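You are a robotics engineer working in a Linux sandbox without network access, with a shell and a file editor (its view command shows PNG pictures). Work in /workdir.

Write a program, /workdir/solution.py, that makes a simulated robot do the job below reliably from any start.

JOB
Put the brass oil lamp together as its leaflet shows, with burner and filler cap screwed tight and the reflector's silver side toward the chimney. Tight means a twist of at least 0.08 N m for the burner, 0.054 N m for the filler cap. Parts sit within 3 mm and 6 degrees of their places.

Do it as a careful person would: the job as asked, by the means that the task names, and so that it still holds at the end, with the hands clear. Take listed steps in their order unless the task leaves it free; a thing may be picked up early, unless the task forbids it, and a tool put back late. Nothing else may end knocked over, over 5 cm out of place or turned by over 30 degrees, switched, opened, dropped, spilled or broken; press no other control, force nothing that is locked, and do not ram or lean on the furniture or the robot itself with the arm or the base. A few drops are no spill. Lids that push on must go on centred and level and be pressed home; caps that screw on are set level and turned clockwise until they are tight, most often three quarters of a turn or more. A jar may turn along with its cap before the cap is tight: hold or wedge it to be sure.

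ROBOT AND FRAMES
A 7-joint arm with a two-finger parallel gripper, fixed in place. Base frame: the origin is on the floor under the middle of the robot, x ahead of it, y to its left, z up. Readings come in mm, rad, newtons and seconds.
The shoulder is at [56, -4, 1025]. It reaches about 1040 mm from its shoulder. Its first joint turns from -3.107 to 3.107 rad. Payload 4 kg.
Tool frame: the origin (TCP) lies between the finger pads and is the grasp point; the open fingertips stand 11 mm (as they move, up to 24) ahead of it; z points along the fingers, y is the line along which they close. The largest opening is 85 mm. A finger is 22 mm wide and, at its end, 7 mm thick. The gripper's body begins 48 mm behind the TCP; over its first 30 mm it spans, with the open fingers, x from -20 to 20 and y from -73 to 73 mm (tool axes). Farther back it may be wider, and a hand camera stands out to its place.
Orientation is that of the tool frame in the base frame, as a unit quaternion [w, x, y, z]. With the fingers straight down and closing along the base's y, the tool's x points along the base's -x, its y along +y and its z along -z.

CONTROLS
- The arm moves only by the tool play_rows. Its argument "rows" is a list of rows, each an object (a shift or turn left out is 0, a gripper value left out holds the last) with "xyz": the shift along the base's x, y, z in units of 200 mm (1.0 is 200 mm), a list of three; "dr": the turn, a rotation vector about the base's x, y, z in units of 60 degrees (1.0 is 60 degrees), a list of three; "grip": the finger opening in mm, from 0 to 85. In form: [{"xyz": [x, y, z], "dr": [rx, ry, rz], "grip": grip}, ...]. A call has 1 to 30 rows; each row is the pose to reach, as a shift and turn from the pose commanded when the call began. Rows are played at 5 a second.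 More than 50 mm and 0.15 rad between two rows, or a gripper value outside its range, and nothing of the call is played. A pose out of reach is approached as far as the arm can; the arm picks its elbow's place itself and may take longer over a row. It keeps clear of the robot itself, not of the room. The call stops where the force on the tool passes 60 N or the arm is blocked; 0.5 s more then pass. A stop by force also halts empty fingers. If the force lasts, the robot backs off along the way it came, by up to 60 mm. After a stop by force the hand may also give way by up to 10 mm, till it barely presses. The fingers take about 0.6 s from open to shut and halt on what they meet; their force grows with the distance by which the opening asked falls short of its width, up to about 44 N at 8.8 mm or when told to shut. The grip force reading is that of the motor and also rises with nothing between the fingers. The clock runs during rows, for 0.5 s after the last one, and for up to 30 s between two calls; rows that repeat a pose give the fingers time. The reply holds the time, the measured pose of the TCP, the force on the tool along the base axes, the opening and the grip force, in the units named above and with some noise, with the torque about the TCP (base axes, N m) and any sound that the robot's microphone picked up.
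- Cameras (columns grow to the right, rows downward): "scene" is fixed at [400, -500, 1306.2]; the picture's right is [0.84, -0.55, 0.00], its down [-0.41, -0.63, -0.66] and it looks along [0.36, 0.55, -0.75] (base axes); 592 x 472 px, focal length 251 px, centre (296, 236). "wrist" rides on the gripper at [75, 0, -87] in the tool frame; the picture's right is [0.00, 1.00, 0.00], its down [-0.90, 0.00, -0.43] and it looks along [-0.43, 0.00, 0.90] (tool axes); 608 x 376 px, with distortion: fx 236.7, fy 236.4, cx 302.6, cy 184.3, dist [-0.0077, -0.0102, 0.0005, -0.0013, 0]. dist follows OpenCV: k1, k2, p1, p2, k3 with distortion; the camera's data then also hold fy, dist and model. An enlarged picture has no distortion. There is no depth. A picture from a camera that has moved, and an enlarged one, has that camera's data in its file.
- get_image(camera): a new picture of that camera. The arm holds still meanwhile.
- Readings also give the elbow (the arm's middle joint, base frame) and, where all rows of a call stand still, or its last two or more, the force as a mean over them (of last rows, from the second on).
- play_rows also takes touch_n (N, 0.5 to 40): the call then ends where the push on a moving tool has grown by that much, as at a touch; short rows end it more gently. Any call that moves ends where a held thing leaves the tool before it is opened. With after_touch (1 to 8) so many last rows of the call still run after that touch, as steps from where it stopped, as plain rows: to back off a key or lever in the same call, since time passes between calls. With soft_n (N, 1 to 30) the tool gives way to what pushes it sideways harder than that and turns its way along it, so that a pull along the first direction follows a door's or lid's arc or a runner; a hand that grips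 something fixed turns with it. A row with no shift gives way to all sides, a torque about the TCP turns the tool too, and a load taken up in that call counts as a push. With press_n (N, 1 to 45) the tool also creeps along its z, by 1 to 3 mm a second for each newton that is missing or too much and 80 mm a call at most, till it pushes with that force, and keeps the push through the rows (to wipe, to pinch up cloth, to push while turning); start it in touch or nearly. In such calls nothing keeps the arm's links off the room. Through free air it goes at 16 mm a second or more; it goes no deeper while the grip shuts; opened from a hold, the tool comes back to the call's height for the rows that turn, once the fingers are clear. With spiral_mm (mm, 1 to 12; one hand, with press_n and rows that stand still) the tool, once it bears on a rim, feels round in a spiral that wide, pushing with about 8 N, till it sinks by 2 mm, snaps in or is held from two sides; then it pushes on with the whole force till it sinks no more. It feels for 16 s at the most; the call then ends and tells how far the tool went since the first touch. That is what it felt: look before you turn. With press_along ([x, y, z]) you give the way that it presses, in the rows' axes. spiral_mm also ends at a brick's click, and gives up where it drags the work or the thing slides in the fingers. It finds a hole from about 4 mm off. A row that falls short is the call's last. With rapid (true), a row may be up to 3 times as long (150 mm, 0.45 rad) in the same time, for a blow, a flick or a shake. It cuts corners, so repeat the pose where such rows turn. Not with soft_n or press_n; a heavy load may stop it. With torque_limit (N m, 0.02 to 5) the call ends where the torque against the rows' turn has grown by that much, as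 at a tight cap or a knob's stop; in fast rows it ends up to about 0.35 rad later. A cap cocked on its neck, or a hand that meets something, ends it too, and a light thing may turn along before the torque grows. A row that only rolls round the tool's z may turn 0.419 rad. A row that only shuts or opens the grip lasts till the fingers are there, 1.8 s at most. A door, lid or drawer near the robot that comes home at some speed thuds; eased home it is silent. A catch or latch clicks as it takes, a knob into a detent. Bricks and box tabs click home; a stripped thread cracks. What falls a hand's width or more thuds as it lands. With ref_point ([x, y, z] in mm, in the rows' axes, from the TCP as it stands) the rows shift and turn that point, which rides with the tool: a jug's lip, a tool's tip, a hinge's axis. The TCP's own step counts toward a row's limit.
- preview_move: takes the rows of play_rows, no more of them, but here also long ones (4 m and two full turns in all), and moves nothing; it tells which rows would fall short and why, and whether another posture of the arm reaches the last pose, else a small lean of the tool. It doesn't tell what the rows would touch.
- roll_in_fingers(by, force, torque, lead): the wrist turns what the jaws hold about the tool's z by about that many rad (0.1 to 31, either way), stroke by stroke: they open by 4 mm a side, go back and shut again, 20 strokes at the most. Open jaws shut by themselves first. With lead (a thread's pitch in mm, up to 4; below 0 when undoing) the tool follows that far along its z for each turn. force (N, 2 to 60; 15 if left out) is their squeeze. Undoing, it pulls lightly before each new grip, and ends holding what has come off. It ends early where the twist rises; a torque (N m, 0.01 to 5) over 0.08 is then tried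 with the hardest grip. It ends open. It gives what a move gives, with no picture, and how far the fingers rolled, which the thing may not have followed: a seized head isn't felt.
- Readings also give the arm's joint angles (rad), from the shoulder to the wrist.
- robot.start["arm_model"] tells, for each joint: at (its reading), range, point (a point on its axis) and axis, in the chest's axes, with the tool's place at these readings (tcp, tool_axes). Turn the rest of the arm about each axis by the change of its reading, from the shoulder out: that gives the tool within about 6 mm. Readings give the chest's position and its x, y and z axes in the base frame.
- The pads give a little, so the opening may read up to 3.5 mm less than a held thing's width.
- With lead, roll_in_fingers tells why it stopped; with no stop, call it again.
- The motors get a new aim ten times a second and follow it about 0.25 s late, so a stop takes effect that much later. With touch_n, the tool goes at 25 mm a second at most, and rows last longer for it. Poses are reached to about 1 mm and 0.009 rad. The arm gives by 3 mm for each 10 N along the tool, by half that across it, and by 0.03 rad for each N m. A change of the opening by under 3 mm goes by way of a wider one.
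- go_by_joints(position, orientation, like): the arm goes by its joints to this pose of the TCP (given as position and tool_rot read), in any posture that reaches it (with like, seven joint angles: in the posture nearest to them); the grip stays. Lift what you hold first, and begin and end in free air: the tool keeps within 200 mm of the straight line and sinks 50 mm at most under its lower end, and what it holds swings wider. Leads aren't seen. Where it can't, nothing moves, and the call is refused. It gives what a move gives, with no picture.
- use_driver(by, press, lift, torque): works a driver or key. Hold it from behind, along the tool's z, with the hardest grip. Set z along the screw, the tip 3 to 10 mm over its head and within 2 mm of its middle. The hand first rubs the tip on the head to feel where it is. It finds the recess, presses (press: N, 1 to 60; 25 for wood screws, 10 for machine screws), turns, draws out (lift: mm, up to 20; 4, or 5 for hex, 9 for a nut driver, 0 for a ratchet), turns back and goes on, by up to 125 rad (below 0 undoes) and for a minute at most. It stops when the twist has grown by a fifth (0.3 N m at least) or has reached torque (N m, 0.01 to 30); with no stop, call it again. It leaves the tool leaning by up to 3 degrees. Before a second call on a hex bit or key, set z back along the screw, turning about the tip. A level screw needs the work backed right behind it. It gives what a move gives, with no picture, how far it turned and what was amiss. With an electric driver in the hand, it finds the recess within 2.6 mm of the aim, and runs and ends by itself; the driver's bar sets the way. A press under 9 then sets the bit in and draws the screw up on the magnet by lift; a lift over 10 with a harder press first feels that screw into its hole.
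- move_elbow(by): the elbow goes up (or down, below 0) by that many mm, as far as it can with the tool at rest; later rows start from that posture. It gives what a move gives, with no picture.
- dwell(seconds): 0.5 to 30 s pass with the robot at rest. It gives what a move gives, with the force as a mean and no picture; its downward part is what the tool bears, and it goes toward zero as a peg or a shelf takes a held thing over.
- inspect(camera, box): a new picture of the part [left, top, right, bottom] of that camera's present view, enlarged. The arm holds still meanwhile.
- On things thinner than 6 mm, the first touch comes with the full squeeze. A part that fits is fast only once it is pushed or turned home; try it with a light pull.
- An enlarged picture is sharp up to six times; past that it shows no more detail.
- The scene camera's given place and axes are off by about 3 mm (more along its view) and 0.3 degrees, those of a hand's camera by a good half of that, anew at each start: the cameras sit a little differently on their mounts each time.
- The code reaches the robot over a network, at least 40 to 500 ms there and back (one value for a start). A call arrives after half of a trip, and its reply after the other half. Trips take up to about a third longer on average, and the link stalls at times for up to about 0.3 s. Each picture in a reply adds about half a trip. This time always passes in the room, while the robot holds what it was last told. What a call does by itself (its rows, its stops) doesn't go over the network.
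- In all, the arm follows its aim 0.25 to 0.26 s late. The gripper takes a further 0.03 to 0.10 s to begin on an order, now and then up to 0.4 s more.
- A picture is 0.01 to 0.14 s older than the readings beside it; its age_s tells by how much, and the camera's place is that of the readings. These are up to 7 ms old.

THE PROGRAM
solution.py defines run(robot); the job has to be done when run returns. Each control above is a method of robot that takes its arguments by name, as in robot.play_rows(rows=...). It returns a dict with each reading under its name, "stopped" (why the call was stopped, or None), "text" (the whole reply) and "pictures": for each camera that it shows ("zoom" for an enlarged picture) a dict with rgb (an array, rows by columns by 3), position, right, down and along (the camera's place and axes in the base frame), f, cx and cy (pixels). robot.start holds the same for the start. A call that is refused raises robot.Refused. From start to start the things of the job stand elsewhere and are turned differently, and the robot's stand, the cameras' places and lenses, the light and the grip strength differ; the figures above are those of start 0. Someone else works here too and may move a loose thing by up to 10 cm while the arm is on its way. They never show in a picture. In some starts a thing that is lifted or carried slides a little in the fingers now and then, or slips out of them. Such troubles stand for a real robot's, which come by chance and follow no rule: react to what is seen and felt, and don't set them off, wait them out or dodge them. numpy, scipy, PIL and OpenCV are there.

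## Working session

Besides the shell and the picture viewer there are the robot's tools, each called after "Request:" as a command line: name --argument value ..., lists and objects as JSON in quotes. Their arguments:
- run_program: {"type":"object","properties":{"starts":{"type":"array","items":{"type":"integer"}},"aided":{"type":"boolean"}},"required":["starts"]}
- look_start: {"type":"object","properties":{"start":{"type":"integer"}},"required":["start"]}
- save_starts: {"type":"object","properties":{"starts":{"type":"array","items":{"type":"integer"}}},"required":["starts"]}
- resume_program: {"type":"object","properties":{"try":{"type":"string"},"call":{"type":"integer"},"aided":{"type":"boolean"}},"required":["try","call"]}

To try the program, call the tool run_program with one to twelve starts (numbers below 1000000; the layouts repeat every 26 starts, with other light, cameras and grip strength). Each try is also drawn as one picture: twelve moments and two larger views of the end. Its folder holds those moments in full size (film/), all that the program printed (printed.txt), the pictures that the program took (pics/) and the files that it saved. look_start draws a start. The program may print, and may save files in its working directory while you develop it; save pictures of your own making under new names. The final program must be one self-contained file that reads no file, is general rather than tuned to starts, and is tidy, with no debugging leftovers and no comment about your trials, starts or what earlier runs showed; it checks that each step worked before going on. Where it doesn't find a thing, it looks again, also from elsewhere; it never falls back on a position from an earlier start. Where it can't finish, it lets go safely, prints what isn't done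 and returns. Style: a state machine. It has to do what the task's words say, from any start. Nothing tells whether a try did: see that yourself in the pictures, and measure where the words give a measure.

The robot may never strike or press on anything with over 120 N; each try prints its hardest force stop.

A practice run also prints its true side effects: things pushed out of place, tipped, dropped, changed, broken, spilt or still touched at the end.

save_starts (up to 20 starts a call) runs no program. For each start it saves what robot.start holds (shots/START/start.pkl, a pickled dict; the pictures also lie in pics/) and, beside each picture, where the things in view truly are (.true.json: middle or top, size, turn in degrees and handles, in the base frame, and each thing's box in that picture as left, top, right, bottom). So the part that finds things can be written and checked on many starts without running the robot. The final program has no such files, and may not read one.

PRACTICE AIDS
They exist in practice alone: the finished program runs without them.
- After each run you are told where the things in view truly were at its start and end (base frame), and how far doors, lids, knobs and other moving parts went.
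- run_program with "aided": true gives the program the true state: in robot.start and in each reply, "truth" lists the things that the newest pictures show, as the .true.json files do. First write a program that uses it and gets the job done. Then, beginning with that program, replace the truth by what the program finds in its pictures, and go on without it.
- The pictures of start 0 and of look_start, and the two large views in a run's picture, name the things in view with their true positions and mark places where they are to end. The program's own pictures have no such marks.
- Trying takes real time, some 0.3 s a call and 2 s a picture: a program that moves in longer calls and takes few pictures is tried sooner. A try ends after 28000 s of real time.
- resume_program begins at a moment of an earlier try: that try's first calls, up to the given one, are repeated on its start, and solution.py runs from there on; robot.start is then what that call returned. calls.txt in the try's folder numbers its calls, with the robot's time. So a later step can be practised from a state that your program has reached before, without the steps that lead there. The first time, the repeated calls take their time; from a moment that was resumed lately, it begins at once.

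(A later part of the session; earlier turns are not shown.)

```bash
cd /workdir && ls -la . src dev && cat build.sh && wc -l src/*.py
```

```text
.:
total 1080
drwxr-xr-x  9 agent agent   4096 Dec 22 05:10 .
drwxr-xr-x 22 root  root    4096 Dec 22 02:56 ..
drwxr-xr-x  2 agent agent   4096 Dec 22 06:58 __pycache__
-rwxr-xr-x  1 agent agent    203 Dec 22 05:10 build.sh
drwxr-xr-x  2 agent agent   4096 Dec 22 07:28 dev
-rw-r--r--  1 agent agent 648102 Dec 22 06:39 m.png
-rw-r--r--  1 agent agent 318257 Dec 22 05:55 m2.png
-rw-r--r--  1 agent agent    655 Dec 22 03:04 mont.py
drwxr-xr-x  2 agent agent   4096 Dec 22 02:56 pics
drwxr-xr-x 57 agent agent   4096 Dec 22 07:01 runs
drwxr-xr-x 28 agent agent   4096 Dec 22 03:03 shots
-rwxr-xr-x  1 agent agent     92 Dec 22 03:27 show.sh
-rw-r--r--  1 agent agent  84579 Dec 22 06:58 solution.py
drwxr-xr-x  2 agent agent   4096 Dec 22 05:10 src
drwxr-xr-x  3 agent agent   4096 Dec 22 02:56 start0

dev:
total 244
drwxr-xr-x 2 agent agent 4096 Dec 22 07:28 .
drwxr-xr-x 9 agent agent 4096 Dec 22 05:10 ..
-rw-r--r-- 1 agent agent  447 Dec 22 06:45 berr.py
-rw-r--r-- 1 agent agent 2131 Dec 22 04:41 bundle.py
-rw-r--r-- 1 agent agent  689 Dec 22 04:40 c1.py
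-rw-r--r-- 1 agent agent 1571 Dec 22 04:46 c10.py
-rw-r--r-- 1 agent agent  534 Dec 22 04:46 c11.py
-rw-r--r-- 1 agent agent  647 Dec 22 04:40 c2.py
-rw-r--r-- 1 agent agent 1525 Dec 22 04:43 c3.py
-rw-r--r-- 1 agent agent  747 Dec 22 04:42 c4.py
-rw-r--r-- 1 agent agent  733 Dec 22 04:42 c5.py
-rw-r--r-- 1 agent agent  720 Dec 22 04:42 c6.py
-rw-r--r-- 1 agent agent 2857 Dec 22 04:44 c7.py
-rw-r--r-- 1 agent agent  520 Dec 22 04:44 c8.py
-rw-r--r-- 1 agent agent 2662 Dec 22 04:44 c9.py
-rw-r--r-- 1 agent agent 1233 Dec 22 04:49 d1.py
-rw-r--r-- 1 agent agent 1290 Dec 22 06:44 d10.py
-rw-r--r-- 1 agent agent  583 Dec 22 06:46 d11.py
-rw-r--r-- 1 agent agent 1308 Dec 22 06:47 d12.py
-rw-r--r-- 1 agent agent  576 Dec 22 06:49 d13.py
-rw-r--r-- 1 agent agent  896 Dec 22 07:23 d14.py
-rw-r--r-- 1 agent agent 1553 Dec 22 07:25 d15.py
-rw-r--r-- 1 agent agent 1328 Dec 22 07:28 d16.py
-rw-r--r-- 1 agent agent  372 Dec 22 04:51 d2.py
-rw-r--r-- 1 agent agent  914 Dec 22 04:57 d3.py
-rw-r--r-- 1 agent agent  439 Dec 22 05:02 d4.py
-rw-r--r-- 1 agent agent 1842 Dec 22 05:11 d5.py
-rw-r--r-- 1 agent agent 1677 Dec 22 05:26 d6.py
-rw-r--r-- 1 agent agent 1651 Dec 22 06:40 d7.py
-rw-r--r-- 1 agent agent  557 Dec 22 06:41 d8.py
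-rw-r--r-- 1 agent agent 1200 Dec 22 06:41 d9.py
-rw-r--r-- 1 agent agent  532 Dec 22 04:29 data.py
-rw-r--r-- 1 agent agent  895 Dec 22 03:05 e1.py
-rw-r--r-- 1 agent agent 1309 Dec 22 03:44 e10.py
-rw-r--r-- 1 agent agent 1406 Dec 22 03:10 e2.py
-rw-r--r-- 1 agent agent 1440 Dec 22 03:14 e3.py
-rw-r--r-- 1 agent agent  871 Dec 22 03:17 e4.py
-rw-r--r-- 1 agent agent  932 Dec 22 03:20 e5.py
-rw-r--r-- 1 agent agent  712 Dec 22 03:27 e6.py
-rw-r--r-- 1 agent agent 1297 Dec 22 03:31 e7.py
-rw-r--r-- 1 agent agent 1546 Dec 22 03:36 e8.py
-rw-r--r-- 1 agent agent  807 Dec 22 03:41 e9.py
-rw-r--r-- 1 agent agent  437 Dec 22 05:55 ed.py
-rw-r--r-- 1 agent agent 7564 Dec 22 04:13 j1.py
-rw-r--r-- 1 agent agent 1879 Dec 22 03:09 kin.py
-rw-r--r-- 1 agent agent 1081 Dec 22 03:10 kin0.py
-rwxr-xr-x 1 agent agent  309 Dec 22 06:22 lg.sh
-rw-r--r-- 1 agent agent 3278 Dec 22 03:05 lib0.py
-rw-r--r-- 1 agent agent 2498 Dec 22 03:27 lib1.py
-rw-r--r-- 1 agent agent 2718 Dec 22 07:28 log.py
-rw-r--r-- 1 agent agent 4794 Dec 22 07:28 log2.py
-rw-r--r-- 1 agent agent 2066 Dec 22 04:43 mounts.pkl
-rw-r--r-- 1 agent agent 2602 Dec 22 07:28 off.py
-rw-r--r-- 1 agent agent  815 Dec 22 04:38 ortho.py
-rwxr-xr-x 1 agent agent  335 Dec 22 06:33 res.sh
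-rw-r--r-- 1 agent agent 1715 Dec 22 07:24 slides.py
-rw-r--r-- 1 agent agent  722 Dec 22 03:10 t1.py
-rw-r--r-- 1 agent agent 1882 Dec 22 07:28 vis.py
-rw-r--r-- 1 agent agent 2028 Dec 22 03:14 viz.py

src:
total 104
drwxr-xr-x 2 agent agent  4096 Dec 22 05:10 .
drwxr-xr-x 9 agent agent  4096 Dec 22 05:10 ..
-rw-r--r-- 1 agent agent  4759 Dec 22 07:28 p1_geom.py
-rw-r--r-- 1 agent agent  6207 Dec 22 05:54 p2_plan.py
-rw-r--r-- 1 agent agent  8986 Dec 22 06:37 p3_arm.py
-rw-r--r-- 1 agent agent 14166 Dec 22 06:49 p4_sight.py
-rw-r--r-- 1 agent agent 10739 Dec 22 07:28 p5_find.py
-rw-r--r-- 1 agent agent 10886 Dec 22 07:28 p6_eyes.py
-rw-r--r-- 1 agent agent 10464 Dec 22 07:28 p7_grasp.py
-rw-r--r-- 1 agent agent 15965 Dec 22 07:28 p8_job.py
#!/bin/bash
cd /workdir
if [ "$1" = final ]; then cat src/p[1-9]*.py > solution.py; else cat src/p[1-9]*.py dev/log.py dev/log2.py > solution.py; fi
python -m py_compile solution.py && wc -l solution.py
  151 src/p1_geom.py
  139 src/p2_plan.py
  181 src/p3_arm.py
  277 src/p4_sight.py
  209 src/p5_find.py
  186 src/p6_eyes.py
  193 src/p7_grasp.py
  331 src/p8_job.py
 1667 total
```

```bash
cd /workdir && cat src/p7_grasp.py
```

```text
# ----------------------------------------------------------------------------- choosing grasps

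Grasp = namedtuple("Grasp", "heading lean")
ALL_ROUND = np.arange(0, 360, 15) * DEG
LEANS = np.array([0, 8, -8, 16, -16, 24, -24, 32, -32, 45, -45]) * DEG
STROKE_END = 2.4


def stands_round(name, frame):
    return name != "reflector" and abs(frame[2, 2]) > np.cos(12 * DEG)


def headings_for(name, frame):
    return ALL_ROUND if stands_round(name, frame) else (0.0, np.pi)


def pitch_in(tool, frame):
    """The angle from a part's axis to the fingers, about the line along which they close."""
    axis = frame[:3, 2] @ tool[:3, :3]
    return np.arctan2(axis[0], -axis[2])


def grasp_pose(name, frame, grasp, table):
    """The tool's pose for a grasp; unless the part stands and is round, the heading counts from its own."""
    heading = grasp.heading
    if not stands_round(name, frame):
        heading += yaw_of(frame) if name == "reflector" else np.arctan2(frame[1, 2], frame[0, 2])
    pitch = pitch_in(hand_pose((0, 0, 0), heading, grasp.lean), frame)
    point = grip_point(name, 5 * abs(np.sin(pitch))) if frame[2, 2] > -0.5 else 2 * middle_of(name) - 5 * UP
    tips = hand_pose(apply(frame, point), heading, grasp.lean)
    tool = tips @ pose([np.clip(pitch / (2.5 * DEG), -6, 6), 0, -tips_ahead(GRIP[name].width)])
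    return shifted(tool, max(0.0, table + 2 - lowest_tip(tool, GRIP[name].width)) * UP)


def lowest_tip(tool, opening):
    return apply(tool, [(x, 0, tips_ahead(opening)) for x in (-11, 11)])[:, 2].min()


def backed_off(tool, name, frame):
    """The tool drawn back along its fingers until they are above a part."""
    top = apply(frame, PART_POINTS[name])[:, 2].max()
    return tool @ pose([0, 0, max(0.0, top + 6 - lowest_tip(tool, GRIP[name].loose)) / tool[2, 2]])


def above_rim(tool, name, more=0.0):
    return shifted(tool, (RIM[name] + (18 if name == "reflector" else 6) + more) * UP)


def clamped(name, in_hand):
    """A part's pose in the tool frame once the flat pads have centred and straightened it."""
    axis, side = unit(in_hand[:3, 2] * [1, 0, 1]), np.array([0.0, np.copysign(1, in_hand[1, 1]), 0.0])
    turn = np.c_[np.cross(side, axis), side, axis]
    return pose(apply(in_hand, grip_point(name)) * [1, 0, 1] - turn @ grip_point(name), turn)


class Planner:
    """Chooses among grasps and hand poses by reach, clearance and the camera's view."""

    def __init__(self, arm, world):
        self.arm, self.world, self.reach = arm, world, arm.reach

    def reaches(self, *tools):
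        return all(self.reach.allows(tool) for tool in tools)

    def in_view(self, tool, name, without=()):
        points = apply(self.world.poses[name], PART_POINTS[name][::3])
        screens = self.world.solids((name, "chimney", *without))
        return 1 - screened(points, apply(tool, CAMERA_IN_TOOL), screens).mean()

    def roominess(self, tools, cloud, without):
        """The clearance as a merit of up to 14, or None if it is too small."""
        if self.world.clearance(tools, cloud, without) < 1.5:
            return None
        return min(14.0, self.world.clearance(tools, cloud, without, clutter=True))

    def grasp(self, name, for_good=True):
        """The best way to take a part from where it rests, to fit it or else only to turn it; or None."""
        frame, grip, options = self.world.poses[name], GRIP[name], []
        for grasp in itertools.starmap(Grasp, itertools.product(headings_for(name, frame), LEANS)):
            tool = grasp_pose(name, frame, grasp, self.world.table)
            above, pitch = backed_off(tool, name, frame), abs(pitch_in(tool, frame))
            if (pitch < 52 * DEG or not for_good) and self.reaches(tool, above, shifted(tool, 28 * UP)):
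                slant = max(pitch, abs(grasp.lean)) / DEG
                cost = 0.3 * slant + 4 * (slant > 5) + 0.7 * abs(self.arm.coordinates(tool)[3])
                options.append((cost, grasp, tool, above))
        cloud, best, merit = hand_points(grip.wide, grip.width), None, -np.inf
        for cost, grasp, tool, above in sorted(options, key=lambda option: option[:2]):
            if 24 - cost < merit:
                break
            room = self.roominess([tool, pose((tool + above)[:3, 3] / 2, tool[:3, :3]), above], cloud, (name,) * (name != "base"))
            if room is None or apply(tool, BODY_POINTS)[:, 2].min() < self.world.table + 8:
                continue
            score = room + 10 * min(self.in_view(view, name) for view in (tool, shifted(above, 40 * UP))) - cost
            if score > merit and (name in self.world.lamp() or not for_good or self.spins(name, clamped(name, inv(tool) @ frame))):
                best, merit = grasp, score
        return best

    def seated(self, name, in_hand, spin):
        return self.world.seat(name) @ pose(turn=rot(z=spin)) @ inv(in_hand)

    def spins(self, name, in_hand):
        """The turns about its axis with which the arm can bring a held part to its seat and leave it."""
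        if abs(pitch_in(np.eye(4), in_hand)) > 55 * DEG:
            return []
        goals = {spin: self.seated(name, in_hand, spin) for spin in (ALL_ROUND if name in ROUND else [0.0])}
        return [spin for spin, goal in goals.items()
                if self.reaches(goal, above_rim(goal, name), backed_off(goal, name, self.world.seat(name)))]

    def best_spin(self, name, in_hand):
        cloud, best, merit = hand_points(GRIP[name].loose), None, -np.inf
        below = (name, "base", "burner", "wick", "dome")
        for spin in self.spins(name, in_hand):
            goal = self.seated(name, in_hand, spin)
            room = self.roominess([goal, above_rim(goal, name)], cloud, below)
            if room is None:
                continue
            if name == "cap":
                room += 3 * min(self.world.clearance([goal], cloud, (name,)), 2.0)
            roll = self.arm.coordinates(goal)[3] - STROKE_END * (name in THREADED and abs(lean_of(goal)) < 2 * DEG)
            score = room + 10 * self.in_view(above_rim(goal, name, 30), "base", below + THREADED) - abs(roll)
            if score > merit:
                best, merit = spin, score
        return best

    def lookout(self, name, goal):
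        """A pose above the seat from which the camera sees the held part beside the lamp."""
        back = shifted(above_rim(goal, name, 30), -(24 + 0.38 * GRIP[name].tips) * toward(heading_of(goal)))
        back = self.arm.within_reach(back)
        if self.world.clearance([back], self.arm.points(), (name,)) > 12:
            return back
        for more in (30, 45, 60, 80):
            over = self.arm.within_reach(above_rim(goal, name, more))
            if self.world.clearance([over], self.arm.points(), (name,)) > 5:
                break
        return over

    def set_down_pose(self, name, in_hand, origin):
        """The tool's pose to set a held part down: where it stood, or as upright as can be on a free spot."""
        if tilt_of(origin) < 5 * DEG:
            return origin @ inv(in_hand)
        pitch, cloud = pitch_in(np.eye(4), in_hand), hand_points(GRIP[name].loose)
        leans = sorted(np.arange(-35, 56, 5) * DEG, key=lambda lean: abs(abs(pitch - lean) - (name not in STANDING) * np.pi / 2))
        for lean, spot in itertools.product(leans, self.world.map.free_spots(self.world.solids((name,)), origin[:3, 3])):
            for roll in np.array([90, -90, 60, -60, 120, -120, 30, -30, 0]) * DEG:
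                tool = hand_pose((0, 0, 0), self.reach.bearing(spot) + roll, lean)
                points = apply(tool @ in_hand, PART_POINTS[name])
                tool = shifted(tool, spot - [*points.mean(0)[:2], points[:, 2].min()])
                if apply(tool, BODY_POINTS)[:, 2].min() < self.world.table + 8:
                    break
                if (self.reaches(tool, shifted(tool, 60 * UP))
                        and self.world.clearance([tool], np.vstack([cloud, apply(in_hand, PART_POINTS[name])]), (name,), clutter=True) > 12):
                    return tool
        return origin @ inv(in_hand)

    def stroke_grasp(self, name):
        """An upright grasp of a threaded part on the lamp, with the wrist wound back."""
        frame, cloud = self.world.poses[name], hand_points(GRIP[name].loose)
        grasps = [Grasp(self.reach.bearing(frame[:3, 3]) + roll, 0.0) for roll in STROKE_END - np.arange(0, 1.5, 0.2)]
        rooms = [self.world.clearance([grasp_pose(name, frame, grasp, self.world.table)], cloud, (name,)) for grasp in grasps]
        return grasps[int(np.argmax(np.minimum(rooms, 3.0)))]

    def vantage(self, name, roll, lean, height):
        """A free pose for looking down at a thing, the fingers pointing at its top from some height."""
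        points = apply(self.world.poses[name], PART_POINTS[name])
        top = np.r_[points.mean(0)[:2], points[:, 2].max()]
        for more in range(0, 160, 20):
            tool = hand_pose(top, self.reach.bearing(top) + roll, lean)
            tool = self.arm.within_reach(tool @ pose([0, 0, (height + more) / tool[2, 2]]))
            if self.world.clearance([tool], self.arm.points()) > 20:
                break
        return tool

    def can_fit(self, name, base):
        """Whether the arm can put a part on the lamp with its base at this pose."""
        seat = base @ pose(SEAT[name])
        leans = LEANS[:6] if name in ROUND and name not in THREADED else [0.0]
        tools = (grasp_pose(name, seat, Grasp(heading, lean), self.world.table)
                 for lean in leans for heading in headings_for(name, seat))
        return any(self.reaches(above_rim(tool, name, 3), backed_off(tool, name, shifted(seat, 2 * UP))) for tool in tools)

    def pull(self, parts):
        """A short free shift of the lamp that brings these parts' seats into reach, or None."""
        base = self.world.poses["base"]
        inward = self.reach.bearing(base[:3, 3]) + np.pi
        for length, aside in itertools.product(range(2, 160, 2), np.array([0, 20, -20, 40, -40, 60, -60]) * DEG):
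            if all(self.can_fit(part, shifted(base, length * toward(inward + aside))) for part in parts):
                shift = (length + np.clip(42 - length, 4, 12)) * toward(inward + aside)
                way = [shifted(base, part * shift) for part in (0.5, 1.0)]
                if self.world.clearance(way, PART_POINTS["base"], self.world.lamp(), clutter=True) > 2:
                    return shift
        return None
```

```bash
cd /workdir && cat src/p8_job.py
```

```text
# ----------------------------------------------------------------------------- the job

State = enum.Enum("State", "SURVEY GAUGE NEXT DRAW_IN LOCATE PICK CARRY INSERT SCREW REGRIP "
                           "RELEASE VERIFY PUT_BACK RECOVER FINISH DONE")

STEPS_PER_PART = 60
MOST_SURVEYS = 7
MOST_STROKES = 7
WELL_IN = 9.0  # a loose part this near its seat is guided by the lamp and may be let go
FULL_RUN = 9.0  # rad; a thread that has turned this far has run down
TIGHT = 0.2  # N m, well above what either thread asks for


class Job:
    """The state machine. Each state is a method that returns the next state."""

    def __init__(self, robot):
        self.robot = robot
        self.world = World()
        self.arm = Arm(robot, self.world)
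        self.eyes = Eyes(robot, self.arm, self.world)
        self.plan = Planner(self.arm, self.world)
        self.gauged = False
        self.overview = []
        self.begin(ORDER[0])

    def begin(self, part):
        self.part, self.steps, self.surveys = part, 0, 0
        self.grasp = self.spin = self.origin = self.taken = self.trouble = None
        self.misses = self.doubts = self.strokes = self.turned = 0
        self.tight = False

    def run(self, state=State.SURVEY):
        while state is not State.DONE:
            self.steps += 1
            if self.steps > STEPS_PER_PART:
                state = State.FINISH
            try:
                state = getattr(self, state.name.lower())()
            except (Setback, self.robot.Refused) as trouble:
                self.trouble = str(trouble)
                state = State.RECOVER

    # Finding things

    def survey(self):
        """Looks over the whole table, from a little elsewhere each time."""
        if self.surveys == MOST_SURVEYS:
            return State.FINISH
        aside = 45 * toward(2.1 * self.surveys) * bool(self.surveys)
        self.surveys += 1
        lanes = [-350, -180, -10, 160][::1 if self.arm.place[1] < -95 else -1]
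        views = []
        for x, y, lean in [(650, y, 15 * DEG) for y in lanes] + [(560, y, 0.0) for y in lanes[::-1]]:
            tool = hand_pose((0, 0, 0), 0.0, lean)
            eye = np.array([x, y, self.world.table + 480]) + aside
            views.append((self.arm.within_reach(shifted(tool, eye - apply(tool, CAMERA_IN_TOOL))), eye + [360 * lean - 70, 0, 0]))
        self.arm.set_opening(85.0)
        if self.world.poses:
            self.arm.travel(views[0][0])
        self.arm.unwind(views[0][0])
        self.overview = []
        for tool, middle in views:
            self.arm.travel(tool)
            self.overview.append(self.eyes.snap_around(middle, 200, 290))
        self.eyes.take_stock(self.overview, fallen=self.part if self.gauged else None)
        for name in ("base", self.part)[:1 + self.gauged]:
            if name not in self.world.poses:
                raise Setback(f"the {name} was not found")
        return State.NEXT if self.gauged else State.GAUGE

    def gauge(self):
        """Looks at the base from several sides, to measure it, the camera and the table."""
        pictures, places = [], []
        for roll, lean, height in ((0, 25, 160), (90, 10, 110), (0, 10, 60), (-90, 10, 110)):
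            self.arm.travel(self.plan.vantage("base", roll * DEG, lean * DEG, height))
            pictures.append(self.eyes.snap_at("base"))
            if not self.eyes.check("base", pictures[-1:], reach=12.0):
                raise Setback("the base is not where it was")
            places.append(self.world.poses["base"][:3, 3])
        self.world.put("base", pose(np.mean(places, 0), self.world.poses["base"][:3, :3]))
        base = self.eyes.calibrate(pictures + self.overview)
        if min(self.eyes.rate("base", base, [picture]) for picture in pictures) < LIKELY["base"]:
            raise Setback("the views of the base don't agree")
        self.eyes.take_stock(self.overview)
        self.world.put("base", base)
        self.gauged = True
        return State.NEXT

    def search_for(self, name):
        """The next state when a thing is not where it was."""
        self.trouble = f"the {name} is not where it was"
        if not self.arm.held:
            return State.SURVEY
        place = self.world.poses[name][:3, 3]
        found = self.eyes.find(name, [self.eyes.snap_around(place, 190, 190)], around=place)
        return State.CARRY if found else State.PUT_BACK

    def next(self):
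        missing = [part for part in ORDER if part not in self.world.on_lamp]
        if not missing:
            return State.FINISH
        if missing[0] != self.part:
            self.begin(missing[0])
        if self.part not in self.world.poses:
            return State.SURVEY
        return State.LOCATE if self.plan.can_fit(self.part, self.world.poses["base"]) else State.DRAW_IN

    # Taking hold

    def tool_for(self, name):
        return grasp_pose(name, self.world.poses[name], self.grasp, self.world.table)

    def hover_over(self, name):
        self.grasp = self.plan.grasp(name) or self.plan.grasp(name, for_good=False)
        if self.grasp is None:
            raise Setback(f"there is no way to grasp the {name}")
        self.arm.set_opening(GRIP[name].wide)
        above = backed_off(self.tool_for(name), name, self.world.poses[name])
        self.arm.travel(self.arm.within_reach(shifted(above, 40 * UP)))

    def straddle(self, name):
        """Lowers the open fingers round a part."""
        tool = self.tool_for(name)
        above = backed_off(tool, name, self.world.poses[name])
        if np.linalg.norm((above - self.arm.tool)[:3, 3]) > 2:
            self.arm.feel_to(above)
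        self.arm.feel_to(tool)
        self.arm.settle(tool, within=0.6)

    def withdraw(self, name):
        """Takes the load off the fingers, opens them and draws them clear of a part."""
        if self.arm.reply["contact_force"][2] > 3:
            self.arm.shift(0.4 * self.arm.reply["contact_force"][2] * UP)
        self.arm.let_go(GRIP[name].loose)
        self.arm.go_straight(backed_off(self.arm.tool, name, self.world.poses[name]), step=10)

    def draw_in(self):
        """Slides the lamp nearer, by its burner or else its neck."""
        handle = "burner" if "burner" in self.world.on_lamp else "base"
        self.hover_over(handle)
        if not self.eyes.check("base", [self.eyes.snap_at("base")]):
            return self.search_for("base")
        pull = self.plan.pull(ORDER[ORDER.index(self.part):])
        if pull is None:
            raise Setback("the lamp is out of reach and can't be drawn nearer")
        self.straddle(handle)
        self.arm.grasp(handle)
        before = self.arm.place
        self.arm.shift(pull, step=3, touch_n=20)
        self.world.put("base", shifted(self.world.poses["base"], (self.arm.place - before) * [1, 1, 0]))
        self.withdraw(handle)
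        self.arm.travel(self.plan.vantage("base", 0.0, 10 * DEG, 110))
        return State.NEXT if self.eyes.find("base", [self.eyes.snap_at("base", pad=1.5)], self.arm.place) else State.SURVEY

    def locate(self):
        name, before = self.part, self.world.poses[self.part]
        self.hover_over(name)
        if not self.eyes.check(name, [self.eyes.snap_at(name, pad=1.6)]):
            return self.search_for(name)
        return State.PICK if np.linalg.norm((self.world.poses[name] - before)[:3, 3]) < 6 else State.LOCATE

    def pick(self):
        name, before = self.part, self.world.poses[self.part]
        self.straddle(name)
        there = self.eyes.check(name, [self.eyes.snap_at(name, pad=1.4)], reach=4.0)
        shift = np.linalg.norm(apply(self.world.poses[name], grip_point(name)) - apply(before, grip_point(name)))
        self.doubts = 0 if there else self.doubts + 1
        if shift > 3 or self.doubts % 3:
            self.arm.go_straight(backed_off(self.arm.tool, name, before), step=10)
            self.trouble = f"the {name} moved as the hand came down"
            return State.SURVEY if self.doubts % 3 == 2 else State.LOCATE
        self.origin, self.misses = self.world.poses[name], 0
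        self.arm.grasp(name)
        self.taken = clamped(name, inv(self.arm.tool) @ self.origin)
        self.arm.held, self.arm.in_hand = name, self.taken
        self.arm.shift(28 * UP, step=7)
        return State.CARRY

    # Fitting

    def carry(self):
        """Brings the part over its seat and measures both it and the lamp from there."""
        name = self.part
        self.spin = self.plan.best_spin(name, self.arm.in_hand)
        if self.spin is None:
            self.trouble = f"the seat of the {name} can't be reached"
            return State.PUT_BACK
        self.arm.travel(self.plan.lookout(name, self.plan.seated(name, self.arm.in_hand, self.spin)), margin=30.0)
        before = {thing: self.world.poses[thing][:3, 3] for thing in ("base", name)}
        if not self.eyes.check("base", [self.eyes.snap_at("base")]):
            return self.search_for("base")
        shift = self.world.poses["base"][:3, 3] - before["base"]
        if np.linalg.norm(shift) < 2:
            self.world.put("base", shifted(self.world.poses["base"], -shift / 2))
        if self.eyes.sight_held(self.eyes.snap_held(), self.taken) < 0.2:
            raise Setback(f"the {name} can't be made out in the fingers")
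        slid = self.world.poses[name][:3, 3] - before[name]
        return State.INSERT if max(np.linalg.norm(slid), np.linalg.norm(shift)) < 6 else State.CARRY

    def insert(self):
        """Lowers the part until it touches; where it sits on a rim, circles it lightly until it drops in."""
        name, arm = self.part, self.arm
        goal = self.plan.seated(name, arm.in_hand, self.spin)
        arm.feel_to(above_rim(goal, name))
        arm.settle(above_rim(goal, name), arm.in_hand[:3, 3], within=0.4, tries=6)
        if not arm.shift((goal[2, 3] - 5 - arm.place[2]) * UP, step=2.0, rest=2, touch_n=3):
            raise Setback(f"the {name} did not meet its seat")
        for radius in np.array([0.7, 1.2, 1.8]) * (1 + GRIP[name].tips / 100):
            if HOME[name] < arm.place[2] - goal[2, 3] < RIM[name] + 3:
                circle = [radius * toward(angle) for angle in np.arange(0, 540, 36) * DEG]
                arm.play([(shift, (0, 0, 0)) for shift in circle + [(0, 0, 0)] * 2], press_n=3, press_along=[0, 0, -1])
        self.strokes, self.turned, self.tight = 0, 0.0, False
        if arm.place[2] - goal[2, 3] > (WELL_IN if self.misses and name not in THREADED else HOME[name]):
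            if not arm.shift(8 * UP, step=1.0, touch_n=3) or name not in THREADED:
                raise Setback(f"the {name} did not go in")
            arm.shift((0, 0, 0), rest=4, press_n=3, press_along=[0, 0, -1])
        if name not in THREADED:
            return State.RELEASE
        off_axis = np.hypot(*apply(arm.in_hand, grip_point(name))[:2])
        return State.SCREW if abs(lean_of(goal)) < 2 * DEG and off_axis < 1.5 else State.REGRIP

    def screw(self):
        """One clockwise stroke; where the twist rises, small steps until it reads as tight."""
        arm, start = self.arm, self.arm.roll
        arm.held = None
        stop = arm.shift((0, 0, 0), -(start + STROKE_END) * UP, turn_step=0.08, rest=0, press_n=8, torque_limit=TIGHT)
        self.strokes += 1
        self.turned += start - arm.roll
        if stop and self.turned < 3 and self.strokes < 3:
            self.trouble = f"the {self.part} binds at the start of its thread"
            self.turned = 0.0
            arm.shift((0, 0, 0), (min(start + 0.3, STROKE_END + 0.3) - arm.roll) * UP, turn_step=0.14, press_n=3)
            return State.SCREW
        for _ in range(12 if stop else 0):
            arm.shift((0, 0, 0), -0.02 * UP, press_n=8)
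            if arm.reply["ft_torque"][2] > TIGHT:
                self.tight = True
                return State.RELEASE
        return State.REGRIP if self.strokes < MOST_STROKES else State.RELEASE

    def regrip(self):
        name = self.part
        self.withdraw(name)
        self.world.put(name, shifted(self.world.seat(name), 2 * UP))
        self.grasp = self.plan.stroke_grasp(name)
        self.arm.travel(backed_off(self.tool_for(name), name, self.world.poses[name]), margin=4.0)
        if not self.eyes.check("base", [self.eyes.snap_at("base")]):
            raise Setback("the lamp is not where it was")
        self.world.put(name, shifted(self.world.seat(name), 2 * UP))
        self.straddle(name)
        self.arm.grasp(name)
        return State.SCREW

    def release(self):
        self.withdraw(self.part)
        return State.VERIFY

    def verify(self):
        """Looks from two sides whether the part sits in its place."""
        name, pictures = self.part, []
        self.world.put(name, self.world.seat(name))
        self.arm.set_opening(85.0)
        for roll in np.array([-65, 65]) * DEG * np.copysign(1, -self.arm.roll):
            self.arm.travel(self.plan.vantage(name, roll, 0.0, 50))
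            pictures.append(self.eyes.snap_at("base", name))
        error = self.eyes.off_seat(name, pictures)
        if error is None:
            self.trouble = f"the {name} can't be seen on the lamp"
            return State.SURVEY
        self.world.put(name, self.world.seat(name) @ error)
        centred, height = np.hypot(*error[:2, 3]) < 3 and tilt_of(error) < 5.5 * DEG, error[2, 3]
        if name in THREADED:
            home = self.tight and height < (4.0 if self.turned > FULL_RUN else 1.8)
        else:
            home = height < 2.0
        if centred and home:
            self.world.on_lamp[name] = pose(SEAT[name]) @ (np.eye(4) if name in THREADED else error)
            return State.NEXT
        self.trouble = f"the {name} does not sit right"
        if self.tight:
            return State.FINISH
        on_thread = name in THREADED and centred and height < HOME[name] - 1
        return State.REGRIP if on_thread and self.strokes < MOST_STROKES else State.LOCATE

    # When something went wrong

    def set_down(self):
        self.arm.shift(-(self.world.poses[self.part][2, 3] - self.world.table + 30) * UP, step=3, touch_n=3)
        self.withdraw(self.part)

    def put_back(self):
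        above = shifted(self.plan.set_down_pose(self.part, self.arm.in_hand, self.origin), 26 * UP)
        self.arm.travel(self.arm.within_reach(shifted(above, 35 * UP)), margin=30.0)
        if not self.arm.go_straight(above, step=3, touch_n=3):
            self.arm.settle(above, self.arm.in_hand[:3, 3])
        self.set_down()
        return State.SURVEY

    def recover(self):
        """Gets the hand clear, then tries again with the part in hand or looks where it is."""
        name, arm = self.part, self.arm
        self.misses += 1
        if not arm.held:
            arm.let_go(max(GRIP[name].loose, arm.opening))
        arm.go_straight(arm.within_reach(shifted(arm.tool, 25 * UP)), step=8)
        if arm.held:
            return State.CARRY if self.misses < 5 else State.PUT_BACK
        known = {"base", name} <= set(self.world.poses)
        if known and np.hypot(*(self.world.poses[name] - self.world.seat(name))[:2, 3]) < 30:
            return State.VERIFY
        return State.SURVEY

    def finish(self):
        """Lets go of anything still held, lifts the hand clear and reports."""
        try:
            if self.arm.held:
                self.set_down()
            self.arm.let_go(max(self.arm.opening, self.arm.gap + 8) if self.arm.gap < 75 else 85.0)
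            self.arm.travel(self.arm.within_reach(pose([*self.arm.place[:2], self.world.table + 360], self.arm.tool[:3, :3])))
        except (Setback, self.robot.Refused) as trouble:
            print(f"The hand could not be lifted clear: {trouble}.")
        missing = [part for part in ORDER if part not in self.world.on_lamp]
        print(f"Not done: {', '.join(missing)} ({self.trouble})." if missing else "The lamp is assembled.")
        return State.DONE


def run(robot):
    Job(robot).run()
```

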